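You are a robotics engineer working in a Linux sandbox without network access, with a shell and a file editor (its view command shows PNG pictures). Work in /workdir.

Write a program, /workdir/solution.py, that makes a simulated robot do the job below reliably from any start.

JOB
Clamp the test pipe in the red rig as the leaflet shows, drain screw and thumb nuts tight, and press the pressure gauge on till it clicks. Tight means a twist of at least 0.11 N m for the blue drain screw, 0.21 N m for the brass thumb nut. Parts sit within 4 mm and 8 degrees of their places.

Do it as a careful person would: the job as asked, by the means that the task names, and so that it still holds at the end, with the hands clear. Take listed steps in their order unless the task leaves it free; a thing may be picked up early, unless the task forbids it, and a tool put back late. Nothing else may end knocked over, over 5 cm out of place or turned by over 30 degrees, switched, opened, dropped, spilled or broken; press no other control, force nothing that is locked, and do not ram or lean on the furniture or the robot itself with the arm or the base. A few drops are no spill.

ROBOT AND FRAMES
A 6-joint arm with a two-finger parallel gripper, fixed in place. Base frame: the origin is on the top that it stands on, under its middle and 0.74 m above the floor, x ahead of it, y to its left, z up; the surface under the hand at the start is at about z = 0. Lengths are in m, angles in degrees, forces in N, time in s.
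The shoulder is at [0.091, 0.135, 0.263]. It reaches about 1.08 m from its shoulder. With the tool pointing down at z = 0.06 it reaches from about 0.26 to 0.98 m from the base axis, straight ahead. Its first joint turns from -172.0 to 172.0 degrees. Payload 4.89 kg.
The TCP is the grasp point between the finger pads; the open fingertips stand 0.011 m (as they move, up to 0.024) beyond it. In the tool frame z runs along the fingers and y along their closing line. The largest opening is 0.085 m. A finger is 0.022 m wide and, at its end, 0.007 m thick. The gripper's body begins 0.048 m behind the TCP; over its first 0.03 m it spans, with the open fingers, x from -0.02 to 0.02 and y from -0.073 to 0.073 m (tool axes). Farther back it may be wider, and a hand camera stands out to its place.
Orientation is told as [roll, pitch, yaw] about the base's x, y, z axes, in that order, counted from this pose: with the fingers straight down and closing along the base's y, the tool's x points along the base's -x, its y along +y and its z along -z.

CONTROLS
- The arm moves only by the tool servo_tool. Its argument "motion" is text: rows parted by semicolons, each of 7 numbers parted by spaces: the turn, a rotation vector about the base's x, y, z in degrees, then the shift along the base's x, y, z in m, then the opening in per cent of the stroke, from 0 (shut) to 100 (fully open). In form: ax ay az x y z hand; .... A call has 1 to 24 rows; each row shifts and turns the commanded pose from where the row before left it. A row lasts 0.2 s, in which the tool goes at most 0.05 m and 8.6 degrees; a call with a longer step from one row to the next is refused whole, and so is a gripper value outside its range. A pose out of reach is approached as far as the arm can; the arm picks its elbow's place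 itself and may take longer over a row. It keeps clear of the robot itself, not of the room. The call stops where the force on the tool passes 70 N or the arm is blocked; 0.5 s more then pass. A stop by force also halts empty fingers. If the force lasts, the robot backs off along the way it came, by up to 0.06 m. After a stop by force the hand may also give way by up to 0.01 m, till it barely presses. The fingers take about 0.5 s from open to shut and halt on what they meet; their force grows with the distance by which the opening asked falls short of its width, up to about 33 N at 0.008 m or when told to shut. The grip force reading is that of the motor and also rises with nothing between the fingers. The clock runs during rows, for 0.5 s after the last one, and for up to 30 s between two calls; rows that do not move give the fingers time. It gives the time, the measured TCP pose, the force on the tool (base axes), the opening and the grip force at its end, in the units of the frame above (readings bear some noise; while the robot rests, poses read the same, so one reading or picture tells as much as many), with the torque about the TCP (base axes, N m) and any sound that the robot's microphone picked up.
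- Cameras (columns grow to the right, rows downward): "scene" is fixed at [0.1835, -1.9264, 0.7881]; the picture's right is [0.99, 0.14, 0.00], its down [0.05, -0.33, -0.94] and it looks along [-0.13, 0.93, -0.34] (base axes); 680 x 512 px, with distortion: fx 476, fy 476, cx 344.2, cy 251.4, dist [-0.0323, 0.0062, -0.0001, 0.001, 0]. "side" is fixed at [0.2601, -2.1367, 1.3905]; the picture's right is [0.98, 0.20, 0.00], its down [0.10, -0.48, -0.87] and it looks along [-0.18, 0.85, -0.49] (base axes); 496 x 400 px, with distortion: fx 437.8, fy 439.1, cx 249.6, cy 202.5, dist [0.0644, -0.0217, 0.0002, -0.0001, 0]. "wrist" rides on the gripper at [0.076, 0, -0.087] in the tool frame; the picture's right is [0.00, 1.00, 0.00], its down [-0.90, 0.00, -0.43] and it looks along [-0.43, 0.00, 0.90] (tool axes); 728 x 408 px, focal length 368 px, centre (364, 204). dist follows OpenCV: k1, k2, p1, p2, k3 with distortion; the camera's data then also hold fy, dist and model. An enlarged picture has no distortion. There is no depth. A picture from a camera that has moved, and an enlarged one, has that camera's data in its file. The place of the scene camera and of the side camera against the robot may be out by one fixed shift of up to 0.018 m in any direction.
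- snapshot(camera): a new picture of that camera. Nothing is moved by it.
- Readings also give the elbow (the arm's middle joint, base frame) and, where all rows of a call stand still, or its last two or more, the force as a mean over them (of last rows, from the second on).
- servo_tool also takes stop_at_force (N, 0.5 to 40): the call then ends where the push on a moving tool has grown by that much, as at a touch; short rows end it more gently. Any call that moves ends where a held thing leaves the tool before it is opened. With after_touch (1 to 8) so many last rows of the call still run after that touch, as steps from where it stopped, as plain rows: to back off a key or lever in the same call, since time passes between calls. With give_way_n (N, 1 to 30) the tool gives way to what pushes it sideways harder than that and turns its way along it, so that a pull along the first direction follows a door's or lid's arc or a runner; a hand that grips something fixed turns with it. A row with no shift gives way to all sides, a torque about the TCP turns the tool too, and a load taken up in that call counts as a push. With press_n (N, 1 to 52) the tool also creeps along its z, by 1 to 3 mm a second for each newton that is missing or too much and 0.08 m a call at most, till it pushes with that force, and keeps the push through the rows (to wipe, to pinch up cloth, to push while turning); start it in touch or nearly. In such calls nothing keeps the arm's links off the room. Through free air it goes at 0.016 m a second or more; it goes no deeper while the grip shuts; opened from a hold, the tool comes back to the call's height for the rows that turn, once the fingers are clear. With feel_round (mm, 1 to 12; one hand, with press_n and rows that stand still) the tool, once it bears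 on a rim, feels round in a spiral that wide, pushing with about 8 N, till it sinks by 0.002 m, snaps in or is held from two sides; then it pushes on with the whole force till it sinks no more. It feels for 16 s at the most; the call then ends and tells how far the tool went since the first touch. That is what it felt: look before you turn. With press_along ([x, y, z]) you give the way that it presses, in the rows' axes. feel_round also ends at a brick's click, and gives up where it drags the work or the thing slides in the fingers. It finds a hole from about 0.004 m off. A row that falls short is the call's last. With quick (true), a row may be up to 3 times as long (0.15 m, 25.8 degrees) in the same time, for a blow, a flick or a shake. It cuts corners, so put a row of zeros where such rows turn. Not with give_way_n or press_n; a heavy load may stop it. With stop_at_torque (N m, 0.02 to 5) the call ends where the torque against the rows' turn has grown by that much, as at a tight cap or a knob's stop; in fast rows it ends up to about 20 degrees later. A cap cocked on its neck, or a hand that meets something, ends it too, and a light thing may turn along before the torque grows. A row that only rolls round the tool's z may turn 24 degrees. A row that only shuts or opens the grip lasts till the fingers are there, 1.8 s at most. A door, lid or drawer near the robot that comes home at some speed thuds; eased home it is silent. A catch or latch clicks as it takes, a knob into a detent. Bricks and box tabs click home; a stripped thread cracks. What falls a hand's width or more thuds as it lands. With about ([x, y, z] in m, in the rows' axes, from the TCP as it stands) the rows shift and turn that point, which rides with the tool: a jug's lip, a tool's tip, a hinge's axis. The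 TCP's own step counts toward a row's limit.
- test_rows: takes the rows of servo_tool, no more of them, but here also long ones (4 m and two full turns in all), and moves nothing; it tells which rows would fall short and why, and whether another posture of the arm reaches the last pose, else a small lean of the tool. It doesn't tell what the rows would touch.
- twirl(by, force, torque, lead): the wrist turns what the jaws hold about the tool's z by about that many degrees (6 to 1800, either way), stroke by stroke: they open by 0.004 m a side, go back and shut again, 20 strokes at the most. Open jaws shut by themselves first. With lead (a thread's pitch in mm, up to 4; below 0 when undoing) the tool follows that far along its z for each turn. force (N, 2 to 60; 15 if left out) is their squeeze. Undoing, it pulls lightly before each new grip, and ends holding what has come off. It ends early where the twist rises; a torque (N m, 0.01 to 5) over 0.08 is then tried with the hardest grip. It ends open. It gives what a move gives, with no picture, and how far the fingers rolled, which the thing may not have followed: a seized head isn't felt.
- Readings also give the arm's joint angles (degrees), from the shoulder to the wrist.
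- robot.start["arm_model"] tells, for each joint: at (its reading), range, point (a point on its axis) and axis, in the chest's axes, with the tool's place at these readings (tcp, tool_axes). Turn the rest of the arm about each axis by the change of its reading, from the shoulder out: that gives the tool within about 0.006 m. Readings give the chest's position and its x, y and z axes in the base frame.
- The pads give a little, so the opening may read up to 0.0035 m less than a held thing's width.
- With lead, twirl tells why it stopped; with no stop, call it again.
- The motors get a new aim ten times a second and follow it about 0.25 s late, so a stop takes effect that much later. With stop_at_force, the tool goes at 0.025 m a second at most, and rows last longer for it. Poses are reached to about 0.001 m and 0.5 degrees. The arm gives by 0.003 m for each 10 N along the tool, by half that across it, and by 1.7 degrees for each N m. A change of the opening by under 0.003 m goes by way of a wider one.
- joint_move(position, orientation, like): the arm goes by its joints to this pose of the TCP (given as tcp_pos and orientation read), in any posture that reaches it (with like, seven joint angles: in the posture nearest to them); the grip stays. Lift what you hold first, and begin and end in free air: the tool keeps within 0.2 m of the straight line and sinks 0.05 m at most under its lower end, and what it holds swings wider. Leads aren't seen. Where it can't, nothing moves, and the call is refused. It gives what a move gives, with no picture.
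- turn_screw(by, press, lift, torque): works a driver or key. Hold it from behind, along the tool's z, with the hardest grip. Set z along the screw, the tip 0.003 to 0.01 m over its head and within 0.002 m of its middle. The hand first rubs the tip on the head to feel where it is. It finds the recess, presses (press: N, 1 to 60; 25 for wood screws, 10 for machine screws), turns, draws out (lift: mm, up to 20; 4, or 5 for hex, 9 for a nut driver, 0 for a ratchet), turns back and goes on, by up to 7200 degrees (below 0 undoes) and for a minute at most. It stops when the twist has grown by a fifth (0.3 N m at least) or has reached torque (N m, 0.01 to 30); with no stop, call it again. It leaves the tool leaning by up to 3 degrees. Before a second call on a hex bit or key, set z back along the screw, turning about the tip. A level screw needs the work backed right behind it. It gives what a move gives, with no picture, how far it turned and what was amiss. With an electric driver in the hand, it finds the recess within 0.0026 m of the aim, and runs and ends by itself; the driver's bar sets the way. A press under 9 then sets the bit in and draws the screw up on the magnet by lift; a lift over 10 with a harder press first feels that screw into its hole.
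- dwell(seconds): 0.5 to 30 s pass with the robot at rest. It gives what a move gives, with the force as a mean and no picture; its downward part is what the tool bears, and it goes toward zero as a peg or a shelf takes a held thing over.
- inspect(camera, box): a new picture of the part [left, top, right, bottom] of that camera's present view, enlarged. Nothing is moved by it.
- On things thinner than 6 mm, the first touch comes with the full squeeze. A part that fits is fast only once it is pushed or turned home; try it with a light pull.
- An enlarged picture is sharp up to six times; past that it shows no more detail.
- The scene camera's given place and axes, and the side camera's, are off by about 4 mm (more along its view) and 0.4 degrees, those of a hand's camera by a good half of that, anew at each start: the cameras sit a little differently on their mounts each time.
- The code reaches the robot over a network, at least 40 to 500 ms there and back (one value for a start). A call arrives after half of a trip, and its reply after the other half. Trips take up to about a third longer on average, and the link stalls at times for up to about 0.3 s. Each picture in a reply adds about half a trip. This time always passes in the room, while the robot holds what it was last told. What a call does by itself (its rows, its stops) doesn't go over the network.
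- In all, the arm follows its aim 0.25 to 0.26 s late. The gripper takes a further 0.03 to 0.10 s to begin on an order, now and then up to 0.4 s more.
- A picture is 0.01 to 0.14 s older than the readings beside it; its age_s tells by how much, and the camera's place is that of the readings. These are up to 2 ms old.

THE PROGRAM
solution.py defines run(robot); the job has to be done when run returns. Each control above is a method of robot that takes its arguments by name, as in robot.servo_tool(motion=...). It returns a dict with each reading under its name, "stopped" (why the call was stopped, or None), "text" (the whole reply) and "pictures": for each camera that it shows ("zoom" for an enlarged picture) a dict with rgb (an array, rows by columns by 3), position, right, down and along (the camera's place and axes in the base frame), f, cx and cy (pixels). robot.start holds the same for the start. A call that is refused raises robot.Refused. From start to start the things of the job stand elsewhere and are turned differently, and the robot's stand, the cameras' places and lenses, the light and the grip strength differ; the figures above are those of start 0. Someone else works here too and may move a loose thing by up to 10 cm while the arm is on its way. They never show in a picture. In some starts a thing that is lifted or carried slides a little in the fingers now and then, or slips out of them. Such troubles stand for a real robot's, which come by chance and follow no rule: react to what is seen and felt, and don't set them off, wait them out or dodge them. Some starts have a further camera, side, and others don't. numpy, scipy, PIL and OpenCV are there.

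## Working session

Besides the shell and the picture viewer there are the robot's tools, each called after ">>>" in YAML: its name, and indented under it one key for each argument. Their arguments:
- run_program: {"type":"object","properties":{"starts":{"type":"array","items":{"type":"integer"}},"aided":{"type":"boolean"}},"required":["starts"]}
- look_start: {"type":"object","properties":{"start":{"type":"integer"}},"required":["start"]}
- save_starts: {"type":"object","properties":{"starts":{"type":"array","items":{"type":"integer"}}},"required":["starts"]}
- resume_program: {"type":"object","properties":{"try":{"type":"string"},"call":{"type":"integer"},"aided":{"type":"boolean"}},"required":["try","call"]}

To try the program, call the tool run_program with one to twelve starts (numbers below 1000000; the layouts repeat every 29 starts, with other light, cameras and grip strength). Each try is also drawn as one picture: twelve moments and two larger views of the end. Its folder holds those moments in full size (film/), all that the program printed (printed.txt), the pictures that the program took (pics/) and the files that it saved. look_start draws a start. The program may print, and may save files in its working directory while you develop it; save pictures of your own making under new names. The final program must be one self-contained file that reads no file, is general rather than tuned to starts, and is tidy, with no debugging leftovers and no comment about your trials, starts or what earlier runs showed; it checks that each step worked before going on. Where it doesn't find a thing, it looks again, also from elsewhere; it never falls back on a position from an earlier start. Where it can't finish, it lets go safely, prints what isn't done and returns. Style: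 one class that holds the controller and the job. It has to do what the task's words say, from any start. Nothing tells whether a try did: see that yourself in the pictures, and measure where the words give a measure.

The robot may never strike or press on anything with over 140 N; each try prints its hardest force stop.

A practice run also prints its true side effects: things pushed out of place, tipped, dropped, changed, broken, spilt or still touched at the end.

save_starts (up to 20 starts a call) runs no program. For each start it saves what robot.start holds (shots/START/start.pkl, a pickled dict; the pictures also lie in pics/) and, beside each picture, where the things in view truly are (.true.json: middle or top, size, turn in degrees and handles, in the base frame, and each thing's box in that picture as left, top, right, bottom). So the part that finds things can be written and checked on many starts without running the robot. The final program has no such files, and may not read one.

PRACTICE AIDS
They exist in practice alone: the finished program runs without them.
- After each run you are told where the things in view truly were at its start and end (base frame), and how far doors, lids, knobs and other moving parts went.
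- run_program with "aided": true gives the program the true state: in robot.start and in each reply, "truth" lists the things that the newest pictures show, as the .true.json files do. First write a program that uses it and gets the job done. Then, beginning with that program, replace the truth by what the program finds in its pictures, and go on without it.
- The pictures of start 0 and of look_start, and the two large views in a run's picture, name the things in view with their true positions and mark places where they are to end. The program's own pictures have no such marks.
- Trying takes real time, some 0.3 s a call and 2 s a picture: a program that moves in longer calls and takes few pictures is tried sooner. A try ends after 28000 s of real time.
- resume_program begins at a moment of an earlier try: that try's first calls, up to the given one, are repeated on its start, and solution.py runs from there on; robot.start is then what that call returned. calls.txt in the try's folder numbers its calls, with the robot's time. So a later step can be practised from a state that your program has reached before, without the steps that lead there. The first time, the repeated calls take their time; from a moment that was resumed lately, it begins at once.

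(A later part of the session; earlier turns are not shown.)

```bash
cd /workdir && cat src/a_geometry* src/b_models* src/c_robot*
```

```text
"""Build the leak-test set-up of the leaflet on the red rig.

The hand camera finds the rig and the parts by fitting models of them to the edges in its
pictures. Each part is gripped where the hand has room, measured again between the fingers,
fed in by feel and checked in a last picture. Lengths are in m, angles in degrees.
"""
import re
from functools import lru_cache, reduce
from itertools import groupby, product, takewhile
from types import SimpleNamespace

import cv2
import numpy as np
from scipy.spatial.transform import Rotation

X, Y, Z = np.eye(3)


# ---------------------------------------------------------------- poses and solids

def unit(v):
    return v / np.maximum(np.linalg.norm(v, axis=-1, keepdims=True), 1e-12)


def turn(axis, degrees):
    return Rotation.from_rotvec(np.multiply(axis, degrees), degrees=True).as_matrix()


def frame(place=(0, 0, 0), axes=np.eye(3)):
    pose = np.eye(4)
    pose[:3, :3], pose[:3, 3] = axes, place
    return pose


def carry(pose, points):
    return np.asarray(points) @ pose[:3, :3].T + pose[:3, 3]


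def shifted(pose, by):
    return frame(pose[:3, 3] + by, pose[:3, :3])


def angle(a, b):
    return np.degrees(np.arccos(np.clip(unit(a) @ unit(b), -1, 1)))


def heading(pose):
    return np.degrees(np.arctan2(pose[1, 0], pose[0, 0]))


def upright(pose):
    return angle(pose[:3, 2], Z) < 35


def gap(a, b):
    """Level distance between two poses."""
    return np.linalg.norm(a[:2, 3] - b[:2, 3])


def circle(radius, z=0.0, x=0.0, y=0.0, count=12):
    a = np.arange(count) * 2 * np.pi / count
    return np.column_stack([x + radius * np.cos(a), y + radius * np.sin(a), np.full(count, z)])


def prism(outline, low, high, rounded=False, pose=np.eye(4), step=0.004):
    """A convex block: a counter-clockwise outline drawn out along z.

    Each row of its edges holds a point, the edge's direction, the normals of the two faces that
    meet there, and 1 where the edge shows only as an outline (the side of a cylinder).
    """
    def along(a, b):
        count = max(1, round(np.linalg.norm(b - a) / step))
        return a + (b - a) * ((np.arange(count) + 0.5) / count)[:, None]

    foot = np.column_stack([np.asarray(outline)[:, :2], np.full(len(outline), low)])
    rise = Z * (high - low)
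    ways = unit(np.roll(foot, -1, axis=0) - foot)
    sides = np.cross(ways, Z)
    edges = []
    for i, (a, b) in enumerate(zip(foot, np.roll(foot, -1, axis=0))):
        edges += [[*p, *ways[i], *sides[i], *-Z, 0] for p in along(a, b)]
        edges += [[*p, *ways[i], *sides[i], *Z, 0] for p in along(a + rise, b + rise)]
        edges += [[*p, *Z, *sides[i], *sides[i - 1], rounded] for p in along(a, a + rise)]
    edges = np.array(edges, float)
    edges[:, :12] = (edges[:, :12].reshape(-1, 3) @ pose[:3, :3].T).reshape(-1, 12)
    edges[:, :3] += pose[:3, 3]
    normals = np.vstack([sides, -Z, Z]) @ pose[:3, :3].T
    corners = carry(pose, np.vstack([foot, foot + rise]))
    return SimpleNamespace(corners=corners, normals=normals, edges=edges,
                           limits=(corners @ normals.T).max(axis=0))


def box(xs, ys, zs, **more):
    return prism([(xs[0], ys[0]), (xs[1], ys[0]), (xs[1], ys[1]), (xs[0], ys[1])], *zs, **more)


def cylinder(radius, low, high, x=0.0, y=0.0, **more):
    count = int(np.clip(4 * round(radius / 0.002), 16, 48))
    return prism(circle(radius / np.cos(np.pi / count), 0, x, y, count), low, high, True, **more)


def bore(radius, z, x=0.0, y=0.0, facing=Z):
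    """The edges of a hole's mouth."""
    points = circle(radius, z, x, y, int(np.clip(radius / 0.0005, 12, 48)))
    ways = unit(np.cross(Z, points - [x, y, z]))
    return np.array([[*p, *w, *facing, *facing, 0] for p, w in zip(points, ways)])


def through(radius, height, x=0.0):
    return np.vstack([bore(radius, height, x), bore(radius, 0.0, x, facing=-Z)])


def top_edges_only(block):
    """For a block whose sides mirror the table: only the edges of its top show."""
    block.edges = block.edges[(block.edges[:, 11] > 0.5)]
    block.edges[:, 6:9] = Z
    return block


def solid(blocks, bores=(), **facts):
    return SimpleNamespace(blocks=blocks, corners=np.vstack([b.corners for b in blocks]),
                           edges=np.vstack([b.edges for b in blocks] + list(bores)), **facts)


def lowest(model, pose):
    return carry(pose, model.corners)[:, 2].min()


def resting(model, axes, level=0.0):
    """The pose in which the model, turned so, touches that level."""
    return frame(Z * (level - lowest(model, frame(axes=axes))), axes)


def pierced(model, eye, points, reach=1.0, inset=0.0003):
    """Which lines from the eye to the points (model's axes) run into the model."""
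    hit = np.zeros(len(points), bool)
    for block in model.blocks:
        rate = (points - eye) @ block.normals.T
        at = (block.limits - inset - block.normals @ eye) / np.where(rate == 0, 1e-12, rate)
        enter = np.where(rate < 0, at, 0).max(axis=1)
        hit |= enter < np.minimum(np.where(rate >= 0, at, np.inf).min(axis=1), reach)
    return hit


# ---------------------------------------------------------------- the things of the job
# The rig's origin is on the table under its ring; x runs through the studs, -y is its front.

PLATE, STUD, STUD_TOP, BOSS, BOSS_TOP = 0.0157, 0.058, 0.1491, -0.070, 0.030
BAR_TOP, DIAL = 0.124, 0.0515
RIG = solid([box((-0.0895, 0.0895), (-0.0873, 0.0475), (0, PLATE)),
             cylinder(0.0337, PLATE, 0.021), cylinder(0.0096, PLATE, BOSS_TOP, y=BOSS),
             cylinder(0.004, PLATE, STUD_TOP, x=-STUD), cylinder(0.004, PLATE, STUD_TOP, x=STUD)],
            [bore(0.0297, 0.021), bore(0.0055, BOSS_TOP, y=BOSS)])
LEAFLET = solid([prism([(-0.0965, 0), (0.0965, 0), (0.06, 0.265)], -0.21, 0.21, step=0.015,
                       pose=frame(axes=np.column_stack([Y, Z, X])))])

# A part's origin is the middle of its underside. skin: points that show its colour.
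PARTS = {
    "screw": solid([cylinder(0.0035, 0, 0.012), cylinder(0.0062, 0.012, 0.0195),
                    cylinder(0.0117, 0.0195, 0.032)],
                   colour="blue", skin=circle(0.0095, 0.026)),
    "seal": solid([cylinder(0.0277, 0, 0.008), cylinder(0.0203, 0.008, 0.0192)],
                  colour="dark", skin=circle(0.012, 0.019)),
    "pipe": solid([cylinder(0.0239, 0, 0.08)], [through(0.021, 0.08)],
                  colour="black", skin=np.vstack([circle(0.014, 0.078), circle(0.014, 0.05)])),
    "plug": solid([cylinder(0.0205, 0, 0.012), cylinder(0.0277, 0.012, 0.02),
                   cylinder(0.009, 0.02, 0.0365), cylinder(0.005, 0.0365, 0.051)],
                  colour="orange", skin=circle(0.021, 0.018)),
    "bar": solid([top_edges_only(box((-0.075, 0.075), (-0.02, 0.02), (0, 0.012)))],
                 [bore(0.01, 0.012), bore(0.005, 0.012, -STUD), bore(0.005, 0.012, STUD)],
                 colour="metal", skin=np.array([(x, y, 0.012) for y in (-0.013, 0.013)
                                                for x in np.linspace(-0.065, 0.065, 8)])),
    "washer": solid([cylinder(0.011, 0, 0.008)], [through(0.0054, 0.008)],
                    colour="grey", skin=circle(0.008, 0.007)),
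    "nut": solid([cylinder(0.009, 0, 0.005), cylinder(0.0146, 0.005, 0.0158)],
                 [through(0.0045, 0.0158)], colour="brass", skin=circle(0.01, 0.0158)),
    "gauge": solid([cylinder(0.01, 0, 0.026),
                    cylinder(0.025, -0.0105, 0.0105, pose=frame((0, 0, DIAL), turn(X, 90)))],
                   colour="steel", skin=np.array([(x, y, 0.073) for y in (-0.006, 0.006)
                                                  for x in (-0.01, -0.003, 0.003, 0.01)])),
}
# The heights between which a part's axis is of brass: that shows which way it lies.
BRASS_END = {"screw": (0.003, 0.014), "plug": (0.028, 0.046), "gauge": (0.003, 0.018)}

# The tilts at which a part may lie after a fall, and the tilt from which it still rights itself.
FALLEN = {"screw": (66, 90, 180), "seal": (180,), "pipe": (90,), "plug": (90, 126),
          "bar": (), "washer": (90,), "nut": (90, 180), "gauge": (90,)}
RIGHTS_ITSELF = {"seal": 70, "pipe": 20, "plug": 45, "washer": 60, "nut": 70}

# The pads' gap, the height of the grip's middle, how deep that lies in the pads, the height
# that the pads stay above, and the directions from which the part can be gripped so. A part is
# fitted in its first grip; one that has fallen over is taken by its last.
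ALL_ROUND = range(0, 360, 10)
GRIPS = {"screw": [(0.0246, 0.0255, 0.007, 0.002, ALL_ROUND)],
         "seal": [(0.041, 0.015, 0.0055, 0.0095, ALL_ROUND), (0.056, 0.004, 0.007, 0.001, ALL_ROUND)],
         "pipe": [(0.0486, 0.060, 0.012, 0.002, ALL_ROUND)],
         "plug": [(0.0178, 0.030, 0.008, 0.022, ALL_ROUND), (0.056, 0.016, 0.009, 0.002, ALL_ROUND)],
         "bar": [(0.040, 0.007, 0.005, 0.002, (0, 180))],
         "washer": [(0.021, 0.0055, 0.004, 0.0015, ALL_ROUND)],
         "nut": [(0.030, 0.011, 0.007, 0.002, ALL_ROUND)],
         "gauge": [(0.024, DIAL, 0.012, 0.002, (0, 180)), (0.050, DIAL, 0.010, 0.002, (90, 270))]}

# The leaflet's steps: the part, its place on the rig, the heights of its underside where it
# begins to enter and where it slides no farther, and the headings that it may have.
STEPS = [SimpleNamespace(kind=kind, place=np.array(place), entry=entry, stop=stop, yaws=yaws)
         for kind, place, entry, stop, yaws in [
             ("screw", (0, BOSS, 0.019), BOSS_TOP, 0.0265, ALL_ROUND),
             ("seal", (0, 0, 0.016), 0.021, 0.016, ALL_ROUND),
             ("pipe", (0, 0, 0.024), 0.036, 0.024, ALL_ROUND),
             ("plug", (0, 0, 0.092), 0.104, 0.092, ALL_ROUND),
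             ("bar", (0, 0, 0.112), 0.150, 0.112, (0, 180)),
             ("washer", (-STUD, 0, 0.124), 0.150, 0.124, ALL_ROUND),
             ("washer", (STUD, 0, 0.124), 0.150, 0.124, ALL_ROUND),
             ("nut", (-STUD, 0, 0.132), 0.150, 0.139, ALL_ROUND),
             ("nut", (STUD, 0, 0.132), 0.150, 0.139, ALL_ROUND),
             ("gauge", (0, 0, 0.129), 0.144, 0.129, (0,))]]
# From this far over its seat, a part is guided so well that it slides down by itself.
SLIDES_DOWN = {"bar": 0.014, "washer": 0.016}
PRESS_AT = {"bar": (-0.068, -0.035, 0.035, 0.068)}
RESTS_ON = {"pipe": "seal", "plug": "pipe", "gauge": "plug"}
TWISTS, PITCH, FREE_TURNS = {"screw": 0.16, "nut": 0.25}, 0.00125, 3.6


# ---------------------------------------------------------------- the robot's shape

STROKE, PAD = 0.085, 0.011
CAMERA, CAMERA_LEAN = np.array([0.076, 0.0, -0.087]), 25.6
DOWN = np.diag([-1.0, 1.0, -1.0])
HUB = np.array([0.06, 0.0, 0.263])
UPPER_ARM, FOREARM, SIDESTEP, WRIST, HAND = 0.425, 0.392, 0.134, 0.1, 0.242
REACH, SWING_RANGE, ROLL_RANGE = (0.162, 0.811), 102, 168
MAST, MAST_ROOM = np.array([-0.225, -0.095]), 0.158
ROBOT_FOOT = solid([box((-0.3, 0.15), (-0.22, 0.12), (0, 0.095), step=1)])
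BALL = unit(np.array([p for p in product((-1, 0, 1), repeat=3) if any(p)], float))


def fingertip(width):
    """How far the fingertips stand beyond the TCP."""
    return np.sqrt(0.05715 ** 2 - (width / 2 - 0.0052) ** 2) - 0.0326


def finger_boxes(width):
    """The x, y and z ranges that the fingers take up."""
    half, tip = width / 2, fingertip(width)
    boxes = [((-PAD, PAD), (half, half + 0.007), (tip - 0.04, tip)),
             ((-PAD, PAD), (half, half + 0.0135), (tip - 0.045, tip - 0.007)),
             ((-0.02, 0.02), (half, half + 0.024), (tip - 0.07, tip - 0.036)),
             ((-0.02, 0.02), (half, 0.073), (-0.09, tip - 0.056))]
    return boxes + [(xs, (-ys[1], -ys[0]), zs) for xs, ys, zs in boxes]


def fingers(width):
    return solid([box(*ranges, step=1) for ranges in finger_boxes(width)])


def lattice(*ranges):
    """Points on the faces of a box."""
    ticks = [np.linspace(low, high, 2 + int((high - low) / 0.007)) for low, high in ranges]
    points = np.stack(np.meshgrid(*ticks), axis=-1).reshape(-1, 3)
    return points[((points == points.min(axis=0)) | (points == points.max(axis=0))).any(axis=1)]


@lru_cache
def hand_points(width):
    """Points on the fingers, the gripper's body, its plug and its camera."""
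    boxes = finger_boxes(width) + [((-0.02, 0.02), (-0.04, 0.04), (-0.08, -0.048)),
                                   ((-0.054, -0.031), (-0.016, 0.016), (-0.12, -0.08)),
                                   ((0.038, 0.102), (-0.016, 0.016), (-0.12, -0.08))]
    rings = [circle(0.038, z, count=32) for z in np.arange(-0.078, -0.17, -0.008)]
    return np.vstack([lattice(*ranges) for ranges in boxes] + rings + [circle(0.029, -0.08, count=24)])


def wrist_axes(place, way):
    """The axis of the arm's hinges and that of its last joint but one."""
    x, y, _ = place - HAND * way - HUB
    swing = np.arctan2(y, x) - np.arcsin(min(1.0, SIDESTEP / np.hypot(x, y)))
    hinge = np.array([-np.sin(swing), np.cos(swing), 0])
    return hinge, unit(np.cross(way, hinge))


def roll_of(tool):
    """The angle of the last joint."""
    link = wrist_axes(tool[:3, 3], tool[:3, 2])[1]
    return np.degrees(np.arctan2(-tool[:3, 0] @ np.cross(tool[:3, 2], link), -tool[:3, 0] @ link))


def tool_at(place, way, roll):
    ahead = turn(way, roll) @ -wrist_axes(place, way)[1]
    return frame(place, np.column_stack([ahead, np.cross(way, ahead), way]))


def camera_at(eye, way, yaw):
    """The tool's pose in which its camera looks that way from there."""
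    up = turn(Z, yaw) @ X
    up = unit(up - way * (up @ way))
    axes = np.column_stack([up, np.cross(way, up), way]) @ turn(Y, CAMERA_LEAN)
    return frame(eye - axes @ CAMERA, axes)


def arm_points(tool):
    """Points on the arm's links with the tool in that pose; None where it is out of reach."""
    place, way = tool[:3, 3], tool[:3, 2]
    hinge, link = wrist_axes(place, way)
    shoulder, wrist = HUB + SIDESTEP * hinge, place - HAND * way
    bend = wrist - WRIST * link
    span = np.linalg.norm(bend - shoulder)
    if not REACH[0] < span < REACH[1] or angle(hinge, Y) > SWING_RANGE or abs(roll_of(tool)) > ROLL_RANGE:
        return None
    out, part = (bend - shoulder) / span, (UPPER_ARM ** 2 - FOREARM ** 2 + span ** 2) / (2 * span)
    elbow = shoulder + part * out + np.sqrt(UPPER_ARM ** 2 - part ** 2) * np.cross(out, hinge)
    if np.linalg.norm(elbow[:2] - MAST) < MAST_ROOM:
        return None
    links = [(shoulder, elbow, 12, 0.06), (elbow - 0.127 * hinge, bend - 0.127 * hinge, 14, 0.045),
             (bend - 0.14 * hinge, bend, 6, 0.045), (bend - 0.02 * link, wrist + 0.02 * link, 6, 0.045),
             (wrist - 0.02 * way, wrist + 0.08 * way, 5, 0.045)]
    return np.vstack([(np.linspace(a, b, count)[:, None] + radius * BALL).reshape(-1, 3)
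                      for a, b, count, radius in links])


def lifted(tool, height):
    """The pose raised to that height, and drawn in where the arm doesn't reach it up there."""
    tool = shifted(tool, Z * (height - tool[2, 3]))
    inward = unit((HUB - tool[:3, 3]) * (1, 1, 0))
    poses = (shifted(tool, inward * way) for by in np.arange(0, 0.15, 0.01) for way in (by, -by))
    return next((pose for pose in poses if arm_points(pose) is not None), tool)


def over(tool):
    """The pose above a grip from which the camera shows the part."""
    return shifted(tool, Z * max(0.125 - tool[2, 3], 0.07))


def row(start, goal):
    """The turn and the shift that lead from one pose to the next."""
    spin = Rotation.from_matrix(goal[:3, :3] @ start[:3, :3].T).as_rotvec(degrees=True)
    return np.concatenate([spin, goal[:3, 3] - start[:3, 3]])


def after(pose, step):
    """The pose to which a row leads."""
    return frame(pose[:3, 3] + step[3:6], turn(step[:3], 1) @ pose[:3, :3])


def between(start, goal, stride=0.04):
    """Poses a row apart that lead round the base, with the last joint inside its range."""
    def terms(tool):
        x, y, z = tool[:3, 3] - HUB
        return np.array([np.hypot(x, y), np.arctan2(y, x), z, roll_of(tool), *tool[:3, 2]])

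    count = 1
    while True:
        poses = [tool_at(HUB + [far * np.cos(swing), far * np.sin(swing), z], unit(np.array(way)), roll)
                 for far, swing, z, roll, *way in np.linspace(terms(start), terms(goal), count + 1)]
        steps = np.array([row(a, b) for a, b in zip(poses, poses[1:])])
        excess = max(np.linalg.norm(steps[:, :3], axis=1).max() / 7,
                     np.linalg.norm(steps[:, 3:], axis=1).max() / stride)
        if excess <= 1:
            return poses[1:]
        count = int(np.ceil(count * excess))


def holds(kind, pose):
    """The ways to grip a part that lies so: the tool's pose in the part's axes, the pads' gap,
    how awkward that grip is, and whether the part can be fitted in it."""
    offsets = np.arange(-5, 6) * 0.0125 if kind == "bar" else (0,)
    stances = [(0, 0)] + [(sign * slant, 0) for slant in (10, 20, 30, 38, 45, 52, 60) for sign in (-1, 1)]
    stances += [(0, aside) for aside in (-0.006, 0.006) if kind != "bar"]
    grips = GRIPS[kind] if upright(pose) else GRIPS[kind][-1:]
    for grip, (slant, aside), offset in product(grips, stances, offsets):
        width, middle, depth, floor, yaws = grip
        room = middle - floor
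        if not upright(pose):
            room = carry(pose, middle * Z)[2] - lowest(PARTS[kind], pose) - 0.002
        sine, cosine = abs(np.sin(np.radians(slant))), np.cos(np.radians(slant))
        from_side = min(PAD, room / (2 * sine + 1e-6))
        from_end = min(depth, (room - from_side * sine) / cosine)
        pinch = np.array([np.sign(-slant) * (PAD - from_side) + aside, 0, fingertip(width) - from_end])
        for yaw in yaws:
            up = pose[2, :3] @ turn(Z, yaw)
            if abs(up[1]) < (0.35 if upright(pose) else 0.1):
                lean = slant + (0 if upright(pose) else np.degrees(np.arctan2(up[0], up[2])))
                axes = turn(Z, yaw) @ turn(Y, lean) @ DOWN
                lean, first = angle(axes[:, 2], -Z), grip is GRIPS[kind][0]
                yield SimpleNamespace(pose=frame((offset, 0, middle) - axes @ pinch, axes), width=width,
                                      cost=lean / 6 + 40 * abs(offset) + 200 * abs(aside) + 4 * (not first),
                                      may_fit=upright(pose) and first and lean < 25 and abs(offset) < 0.03)


# ---------------------------------------------------------------- the map of heights

CELL, MAP_CORNER, CLUTTER, TALLEST_LOOSE = 0.002, np.array([-0.3, -1.15]), 0.024, 0.085
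MAP = np.dstack([*np.meshgrid(MAP_CORNER[0] + CELL * np.arange(780), MAP_CORNER[1] + CELL * np.arange(1150)),
                 np.zeros((1150, 780))]).astype(np.float32)


def cells(points):
    return (points[..., :2] - MAP_CORNER) / CELL


def disc(radius):
    return cv2.getStructuringElement(cv2.MORPH_ELLIPSE, (2 * round(radius / CELL) + 1,) * 2)


def heights_of(things):
    """The top of these things over each cell of the map."""
    heights = np.zeros(MAP.shape[:2], np.float32)
    for model, pose in things:
        for block in model.blocks:
            corners, normals = carry(pose, block.corners), block.normals @ pose[:3, :3].T
            hull = cv2.convexHull(np.rint(cells(corners)).astype(np.int32))
            under = cv2.fillConvexPoly(np.zeros(heights.shape, np.uint8), hull, 1).nonzero()
            normals = normals[normals[:, 2] > 0.1]
            tops = ((corners @ normals.T).max(axis=0) - MAP[under] @ normals.T) / normals[:, 2]
            heights[under] = np.maximum(heights[under], tops.min(axis=1))
    return heights
```

```bash
cd /workdir && cat src/d_vision* src/e_search*
```

```text
# ---------------------------------------------------------------- pictures

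TABLE_GREEN = np.array([95.5, 116.0, 98.0])


def make_view(picture, tool=None, width=None, mount=np.eye(4)):
    """A picture with its camera's pose; mount corrects a hand camera's seat on the tool."""
    axes = Rotation.from_matrix(np.array([picture[k] for k in ("right", "down", "along")]).T)
    told = frame(picture["position"], axes.as_matrix())
    view = SimpleNamespace(image=cv2.GaussianBlur(picture["rgb"].astype(np.float32), (0, 0), 0.7),
                           focal=picture["f"], centre=np.array([picture["cx"], picture["cy"]]) - 0.5,
                           told=told, pose=told, tool=tool, screens=[])
    if tool is not None:
        view.screens.append((fingers(width), tool))
        remount(view, mount)
    return view


def remount(view, mount):
    view.pose = view.tool @ mount @ np.linalg.inv(view.tool) @ view.told


def project(view, points):
    local = (points - view.pose[:3, 3]) @ view.pose[:3, :3]
    return view.centre + view.focal * local[..., :2] / np.maximum(local[..., 2:], 0.005)


def rays(view, pixels):
    flat = (np.asarray(pixels, float) - view.centre) / view.focal
    return np.column_stack([flat, np.ones(len(flat))]) @ view.pose[:3, :3].T


def on_level(view, pixels, z):
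    """Where the pixels' lines of sight meet a level plane."""
    ways, eye = rays(view, pixels), view.pose[:3, 3]
    return eye + ways * (z - eye[2]) / np.minimum(ways[:, 2:], -1e-3)


def in_picture(view, pixels, margin=2):
    size = np.array(view.image.shape[1::-1])
    return ((pixels >= margin) & (pixels < size - 1 - margin)).all(axis=-1)


def lookup(layer, pixels, *more):
    u, v = np.moveaxis(np.rint(pixels).astype(int), -1, 0)
    return layer[(v.clip(0, layer.shape[0] - 1), u.clip(0, layer.shape[1] - 1), *more)]


def silhouette(view, things, grow=0):
    mask = np.zeros(view.image.shape[:2], np.uint8)
    for model, pose in things:
        for block in model.blocks:
            pixels = project(view, carry(pose, block.corners)).clip(-2e4, 2e4)
            cv2.fillConvexPoly(mask, cv2.convexHull(np.rint(pixels).astype(np.int32)), 1)
    return cv2.dilate(mask, np.ones((2 * grow + 1,) * 2, np.uint8)) > 0


def redness(image):
    r, g, b = np.moveaxis(image, 2, 0)
    return (r > 1.55 * g) & (r > 1.55 * b) & (g - b < 0.13 * r) & (r > 40)


def colours(view):
    """Masks of the colours in a picture, with the table's green as the standard of the light."""
    if not hasattr(view, "masks"):
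        r, g, b = np.moveaxis(view.image, 2, 0)
        green = (g > 1.08 * r) & (g > 1.04 * b) & (g > 35)
        light = np.median(view.image[green], axis=0) if green.mean() > 0.02 else TABLE_GREEN
        r, g, b = np.moveaxis(view.image * (TABLE_GREEN / light).astype(np.float32) + 1, 2, 0)
        r, b = r / g, b / g
        table = (r < 0.91) & (b < 0.93) & (b > 0.65) & (r > 0.6) & (g > 24)
        plain = ~table & (np.abs(r - 1) < 0.14 + 4 / g) & (np.abs(b - 1) < 0.16 + 4 / g)
        view.masks = dict(
            table=table, blue=(b > 1.25) & (r < 0.9) & (g > 30), black=(g < 24) | ((g < 70) & (r > 0.97) & (b > 0.85)),
            orange=(r > 1.55) & (b < 0.76) & (g > 35), dark=plain & (g > 24) & (g < 90),
            brass=((r > 0.92) & (r < 1.55) & (b < 0.75) & (g > 40)) | ((g > 205) & (r < 1.3)),
            grey=plain & (g < 165), steel=plain & (g > 45), metal=plain & (g > 70) & (b > 0.925 * r))
    return view.masks


def screened(view, points, screens):
    """Which points lie behind the fingers or behind those other things."""
    behind = np.zeros(len(points), bool)
    for screen, where in [*view.screens, *screens]:
        back = np.linalg.inv(where)
        behind |= pierced(screen, carry(back, view.pose[:3, 3]), carry(back, points), inset=0.0)
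    return behind


def outlines(view, model, pose, screens=()):
    """The model's edges that the camera can see: points, their normals and which are its rim."""
    back = np.linalg.inv(pose)
    eye, edges = carry(back, view.pose[:3, 3]), model.edges
    one, other = (((eye - edges[:, :3]) * edges[:, k:k + 3]).sum(axis=1) > 0 for k in (6, 9))
    edges = edges[np.where(edges[:, 12] > 0, one ^ other, one | other)]
    edges = edges[~pierced(model, eye, edges[:, :3])]
    normals = unit(np.cross(edges[:, 3:6], edges[:, :3] - eye))
    normals *= np.where((normals * (edges[:, 6:9] + edges[:, 9:12])).sum(axis=1) < 0, -1, 1)[:, None]
    rim = ~pierced(model, eye, edges[:, :3] + 0.0005 * normals, reach=np.inf)
    mouth = (edges[:, 6:9] == edges[:, 9:12]).all(axis=1)
    points, normals = carry(pose, edges[:, :3]), normals @ pose[:3, :3].T
    seen = in_picture(view, project(view, points)) & ~screened(view, points, screens)
    share = seen[rim | mouth].mean() if (rim | mouth).any() else 0.0
    return SimpleNamespace(points=points[seen], normals=normals[seen], rim=rim[seen],
                           mouth=mouth[seen], share=share)


def edge_gaps(view, lines, reach):
    """How far, in m along the normals, the picture's edges lie from the model's; nan for none."""
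    sight = lines.points - view.pose[:3, 3]
    across = lines.normals @ view.pose[:3, :2]
    scale = view.focal / (sight @ view.pose[:3, 2] * np.linalg.norm(across, axis=1))
    across = unit(across)
    span = max(2.0, reach * np.median(scale))
    steps = np.arange(-np.ceil(span) - 2, np.ceil(span) + 2.1, 0.5)
    spots = project(view, lines.points)[:, None] + steps[:, None] * across[:, None]
    beside = 1.5 * across[:, None, ::-1] * (1, -1)
    left, middle, right = (cv2.remap(view.image, (spots + k * beside).astype(np.float32), None,
                                     cv2.INTER_CUBIC, borderMode=cv2.BORDER_REPLICATE)
                           for k in (-1, 0, 1))
    profile = (left + middle + right) / 3
    slope = np.linalg.norm(profile[:, 2:] - profile[:, :-2], axis=2)
    slant = np.linalg.norm(left - right, axis=2)[:, 2:-2] / 3
    before, here, after = slope[:, :-2], slope[:, 1:-1], slope[:, 2:]
    peak = (here >= before) & (here > after) & (here > 4) & (slant < 0.6 * here)
    best = (np.sqrt(here) * peak * np.exp(-(steps[2:-2] / span) ** 2)).argmax(axis=1)
    before, here, after, peak = (a[np.arange(len(best)), best] for a in (before, here, after, peak))
    found = steps[2:-2][best] + 0.25 * (before - after) / np.minimum(before - 2 * here + after, -1e-6)
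    return np.where(peak, found / scale, np.nan), scale


def fit(views, model, pose, slack, reaches, screens=(), mount=None):
    """Move a model until its edges lie on those of the pictures.

    slack tells how far it may shift (m) and turn (degrees) along and about the base's axes. With
    a mount, the camera's seat on the tool is fitted as well, in place.
    """
    slack = np.concatenate([slack[:3], np.radians(slack[3:]), [0.005] * 3 + [0.01] * 3])
    moved = np.zeros(12)
    for reach in reaches:
        rows, gaps, noise = [], [], []
        for view in views:
            lines = outlines(view, model, pose, screens)
            if not len(lines.points):
                continue
            off, scale = edge_gaps(view, lines, reach)
            at, n, axes = lines.points, lines.normals, view.tool[:3, :3]
            seat = np.hstack([n @ axes, np.cross(at - view.tool[:3, 3], n) @ axes])
            good = np.isfinite(off)
            rows.append(np.hstack([n, np.cross(at - pose[:3, 3], n), -seat * (mount is not None)])[good])
            gaps.append(off[good])
            noise.append(np.maximum(0.4 / scale, 0.0002)[good] * np.where(lines.rim | lines.mouth, 1, 2)[good])
        if sum(map(len, gaps)) < 8:
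            break
        rows, gaps, noise = np.vstack(rows), np.concatenate(gaps), np.concatenate(noise)
        step = np.zeros(12)
        for loose in (0.8, 0.5, 0.3, 0.2, 0.15):
            weight = 1 / (1 + ((gaps - rows @ step) / np.maximum(loose * reach, noise)) ** 2) ** 2
            weighted = rows.T * weight / (3 * noise) ** 2
            step = np.linalg.solve(weighted @ rows + np.diag(slack ** -2.0),
                                   weighted @ gaps - moved / slack ** 2)
        moved += step
        pose = frame(pose[:3, 3] + step[:3], Rotation.from_rotvec(step[3:6]).as_matrix() @ pose[:3, :3])
        if mount is not None:
            mount[:] = frame(step[6:9], Rotation.from_rotvec(step[9:]).as_matrix()) @ mount
            for view in views:
                remount(view, mount)
    return pose


def support(view, model, pose, screens=()):
    """The share of the model's rim and holes, as far as in sight, that has an edge on it."""
    lines = outlines(view, model, pose, screens)
    telling = lines.rim | lines.mouth
    if telling.sum() < 8:
        return 0.0
    off, scale = edge_gaps(view, lines, 0.001)
    return (np.abs(np.nan_to_num(off, nan=1)) < np.maximum(1 / scale, 0.0007))[telling].mean()


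def red_plates(view):
    """Rough poses of the red patches that have about the size of the rig's plate, best first."""
    red = cv2.morphologyEx(redness(view.image).astype(np.uint8), cv2.MORPH_CLOSE, np.ones((3, 3)))
    found = []
    for contour in cv2.findContours(red, cv2.RETR_EXTERNAL, cv2.CHAIN_APPROX_NONE)[0]:
        rim = on_level(view, cv2.convexHull(contour)[:, 0], PLATE)[:, :2].astype(np.float32)
        middle, sides, yaw = cv2.minAreaRect(rim)
        misfit = abs(cv2.contourArea(rim) / 0.0245 - 1)
        if misfit < 0.6 and 0.25 < np.hypot(*middle) < 1.05:
            found.append((misfit, frame((*middle, 0), turn(Z, yaw + 90 * (sides[0] < sides[1])))))
    return [pose for _, pose in sorted(found, key=lambda f: f[0])]


def find_rig(view):
    """The rig's pose in a picture from above, or None."""
    tries = [fit([view], RIG, plate @ frame(axes=turn(Z, yaw)) @ frame((0, 0.02, 0)),
                 (0.02, 0.02, 0.005, 0.3, 0.3, 10), (0.008, 0.005, 0.003, 0.002))
             for plate in red_plates(view) for yaw in (0, 180)]
    best = max(tries, key=lambda pose: support(view, RIG, pose), default=None)
    return best if best is not None and support(view, RIG, best) > 0.6 else None


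def shows_table(views, points):
    """Which points of the table some picture shows bare."""
    bare = np.zeros(points.shape[:-1], bool)
    for view in views:
        pixels = project(view, points)
        bare |= in_picture(view, pixels) & lookup(colours(view)["table"], pixels)
    return bare


def find_leaflet(views, rig):
    """The leaflet stands behind the rig, with bare table before its foot and beside its ends."""
    cell, corner = 0.004, np.array([-0.6, 0.0])
    xs, ys = np.meshgrid(corner[0] + cell * np.arange(300), corner[1] + cell * np.arange(150))
    bare = shows_table(views, carry(rig, np.dstack([xs, ys, 0 * xs])))
    marks = [(x, y, sign) for x in np.linspace(-0.2, 0.2, 11)
             for y, sign in ((-0.102, 1), (-0.091, -1), (-0.06, -1))]
    marks += [(side * x, y, sign) for side in (-1, 1) for y in (-0.09, -0.082, -0.074)
              for x, sign in ((0.219, 1), (0.204, -1))]
    marks = np.array(marks)
    places = np.mgrid[-0.24:0.24:0.005, 0.2:0.46:cell].reshape(2, -1).T
    best = (-np.inf, None)
    for yaw in range(-30, 31, 2):
        spots = places[:, None] + marks[:, :2] @ turn(Z, yaw)[:2, :2].T
        score = lookup(bare, (spots - corner) / cell) @ marks[:, 2]
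        if score.max() > best[0]:
            best = (score.max(), rig @ frame((*places[score.argmax()], 0), turn(Z, yaw)))
    return best[1]


def edge_field(view):
    """For each of eight directions, how clear an edge lies near each pixel."""
    if not hasattr(view, "field"):
        gx, gy = (cv2.Sobel(view.image, cv2.CV_32F, *d, scale=0.125) for d in ((1, 0), (0, 1)))
        xx, yy, xy = (gx * gx).sum(axis=2), (gy * gy).sum(axis=2), (gx * gy).sum(axis=2)
        way, size = 0.5 * np.arctan2(2 * xy, xx - yy), np.sqrt(xx + yy)
        clear = np.clip((size - 2) / (size + 4), 0, 1)
        spread = max(1, round(0.002 * view.focal / view.pose[2, 3]))
        near = cv2.getStructuringElement(cv2.MORPH_ELLIPSE, (2 * spread + 1,) * 2)
        view.field = np.dstack([cv2.dilate(clear * np.cos(way - np.float32(k * np.pi / 8)) ** 8, near)
                                .astype(np.float16) for k in range(8)])
    return view.field


def rest_poses(kind, tilt, level):
    """The poses of a part that lies at that tilt on that level, turned every way that matters."""
    yaws = dict(bar=range(0, 180, 5), gauge=range(0, 180, 12)).get(kind, [0])
    tipped = turn(X if kind == "gauge" else Y, tilt)
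    return [resting(PARTS[kind], turn(Z, yaw) @ tipped, level)
            for yaw in (range(0, 360, 12) if tilt % 180 else yaws)]


def tint(view, kind, pose, shifts):
    """For each shift of the pose, how well the picture shows the part's colours there."""
    def share(colour, points):
        return lookup(colours(view)[colour], project(view, carry(pose, points) + shifts[:, None])).mean(axis=1)

    shares = share(PARTS[kind].colour, PARTS[kind].skin)
    if kind in BRASS_END and not upright(pose):
        shares *= share("brass", np.outer(np.linspace(*BRASS_END[kind], 6), Z))
    return shares


def likeness(view, kind, pose):
    """From 0 to 1, how well the picture shows that part in that pose."""
    model, masks = PARTS[kind], colours(view)
    lines = outlines(view, model, pose)
    if lines.share < 0.5 or not lines.rim.any():
        return 0.0
    around = project(view, (lines.points + 0.003 * lines.normals)[lines.rim])
    apart = 1 - lookup(masks[model.colour], around).mean() / 2 - lookup(~masks["table"], around).mean() / 4
    return support(view, model, pose) * tint(view, kind, pose, np.zeros((1, 3)))[0] * apart * lines.share ** 0.5


def fit_lying(view, kind, pose):
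    """Fit a part that rests on something to one picture. The bar may have an end propped up."""
    if kind != "bar":
        return fit([view], PARTS[kind], pose, (0.01, 0.01, 0.0002, 0.1, 0.1, 10), (0.003, 0.002, 0.001))
    tries = []
    for tilt in (0, -7, 7, -14, 14):
        rest = resting(PARTS[kind], turn(Z, heading(pose)) @ turn(Y, tilt))
        top = carry(rest, 0.012 * Z)
        middle = on_level(view, project(view, carry(pose, [0.012 * Z])), top[2])[0]
        tries.append(fit([view], PARTS[kind], shifted(rest, middle - top), (0.01, 0.01, 0.006, 6, 6, 8),
                         (0.006, 0.004, 0.002, 0.001)))
    return max(tries, key=lambda p: support(view, PARTS[kind], p))


def sweep(view, kind, pixels, rest):
    """Slide a part, resting so, over these pixels: its best places with their scores."""
    model = PARTS[kind]
    skin = carry(rest, model.skin).mean(axis=0)
    shifts = on_level(view, pixels, skin[2]) - skin
    colour = tint(view, kind, rest, shifts)
    shifts, colour = shifts[colour > 0.6], colour[colour > 0.6]
    if not len(shifts):
        return []
    middle = shifts.mean(axis=0)
    lines = outlines(view, model, shifted(rest, middle))
    points, normals = (a[lines.rim | lines.mouth] for a in (lines.points, lines.normals))
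    if len(points) < 10:
        return []
    across = normals @ view.pose[:3, :2]
    way = np.rint(np.arctan2(across[:, 1], across[:, 0]) * 8 / np.pi).astype(int) % 8
    edges = lookup(edge_field(view), project(view, points - middle + shifts[:, None]), way)
    score, best = colour * edges.mean(axis=1), []
    while len(best) < 3 and score.max() > 0.22:
        i = score.argmax()
        best.append(SimpleNamespace(score=score[i], pose=shifted(rest, shifts[i])))
        score = score * (np.linalg.norm(shifts - shifts[i], axis=1) > 0.015)
    return best


def same_place(kind, a, b, apart=0.02):
    """Whether two poses put a part of that kind in about the same place."""
    middle = frame(PARTS[kind].corners.mean(axis=0))
    return gap(a @ middle, b @ middle) < apart


def strongest(kind, finds, apart, rivals=1):
    """The finds in the order of their scores, with so many at most in one place."""
    kept = []
    for find in sorted(finds, key=lambda f: -f.score):
        if sum(same_place(kind, k.pose, find.pose, apart) for k in kept) < rivals:
            kept.append(find)
    return kept


def find_in(view, kind, tilt, level, fixed):
    """Where one picture may show such a part, lying at that tilt on the table or on the rig."""
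    model, rests, masks = PARTS[kind], rest_poses(kind, tilt, level), colours(view)
    size = view.focal / view.pose[2, 3]
    top = np.zeros(view.image.shape[:2], np.uint8)
    green = cv2.morphologyEx(masks["table"].astype(np.uint8), cv2.MORPH_OPEN, np.ones((9, 9)))
    if green.any():
        cv2.fillConvexPoly(top, cv2.convexHull(cv2.findNonZero(green)), 1)
    mask = masks[model.colour] & (cv2.dilate(top, np.ones((9, 9))) > 0) & ~silhouette(view, view.screens, 1)
    if level:
        mask &= silhouette(view, [thing for thing in fixed if thing[0] is not LEAFLET], round(0.03 * size))
    pixels = np.argwhere(mask & silhouette(view, fixed))[:, ::-1]
    height = carry(rests[0], model.skin)[:, 2].max()
    mask[tuple(pixels[screened(view, on_level(view, pixels, height), fixed)].T[::-1])] = False
    patches = cv2.morphologyEx(mask.astype(np.uint8), cv2.MORPH_OPEN, np.ones((2, 2)))
    patches = cv2.morphologyEx(patches, cv2.MORPH_CLOSE, np.ones((round(0.02 * size) | 1,) * 2))
    count, labels = cv2.connectedComponents(patches)
    stride, finds = max(1, round(0.0025 * size)), []
    for label in range(1, count):
        pixels = np.argwhere(labels[::stride, ::stride] == label)[:, ::-1] * stride
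        for rest in rests if len(pixels) > 8 else ():
            finds += sweep(view, kind, pixels, rest)
    finds = strongest(kind, finds, 0.03 if kind == "bar" else 0.015, 2)[:4 if kind == "bar" else 14]
    for find in finds:
        find.pose = fit_lying(view, kind, find.pose)
        find.score = likeness(view, kind, find.pose)
    return strongest(kind, [find for find in finds if find.score > 0.25], 0.015)


def weigh(views, kind, pose, fixed):
    """Fit a part to all pictures that ought to show it, lying flat or propped up, and score it."""
    model, finds = PARTS[kind], []
    views = [view for view in views if outlines(view, model, pose, fixed).share > 0.8]
    for sink, tip, weight in ((0.0002, 0.1, 1.0), (0.005, 6, 1.0 if kind == "bar" else 0.85)):
        fitted = fit(views, model, pose, (0.01, 0.01, sink, tip, tip, 10), (0.005, 0.003, 0.002, 0.001), fixed)
        fitted = shifted(fitted, Z * max(0.0, -lowest(model, fitted)))
        score = weight * sum(likeness(view, kind, fitted) for view in views) / (len(views) + 0.6)
        finds.append(SimpleNamespace(kind=kind, pose=fitted, score=score, views=views))
    return max(finds, key=lambda find: find.score)


def parts_in(views, kind, fixed, fallen):
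    """The loose parts of a kind, each with the poses that it may have, the likeliest first."""
    finds, levels = [], [0, PLATE] + [BAR_TOP for model, _ in fixed if model is PARTS["bar"]]
    for tilt, level in product((0, *FALLEN[kind]), levels) if fallen else [(0, 0)]:
        seen = [find for view in views for find in find_in(view, kind, tilt, level, fixed)]
        finds += strongest(kind, [weigh(views, kind, find.pose, fixed)
                                  for find in strongest(kind, seen, 0.015, 2)], 0.015)
    parts = [part for part in strongest(kind, finds, 0.02) if part.score > (0.37 if kind == "washer" else 0.25)
             and not any(model is PARTS[kind] and same_place(kind, pose, part.pose) for model, pose in fixed)]
    for part in parts:
        rivals = [find for find in finds if same_place(kind, find.pose, part.pose) and find.score > part.score / 2]
        part.poses = [find.pose for find in strongest(kind, rivals, 1, 4)]
        part.searched, part.faced = fallen, False
    return parts


def dial_marks(view, pose, side):
    """How much dark print that flat face of the gauge bears: the dial has some, the back none."""
    u, v = np.mgrid[-0.018:0.018:49j, -0.018:0.018:49j]
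    pixels = project(view, carry(pose, np.dstack([u, 0 * u + 0.0115 * side, DIAL + v])))
    face = cv2.remap(view.image.mean(axis=2), pixels.astype(np.float32), None, cv2.INTER_LINEAR)
    marks = cv2.morphologyEx(face, cv2.MORPH_BLACKHAT, np.ones((7, 7)))
    return marks[np.hypot(u, v) < 0.018].mean() / np.median(face)
```

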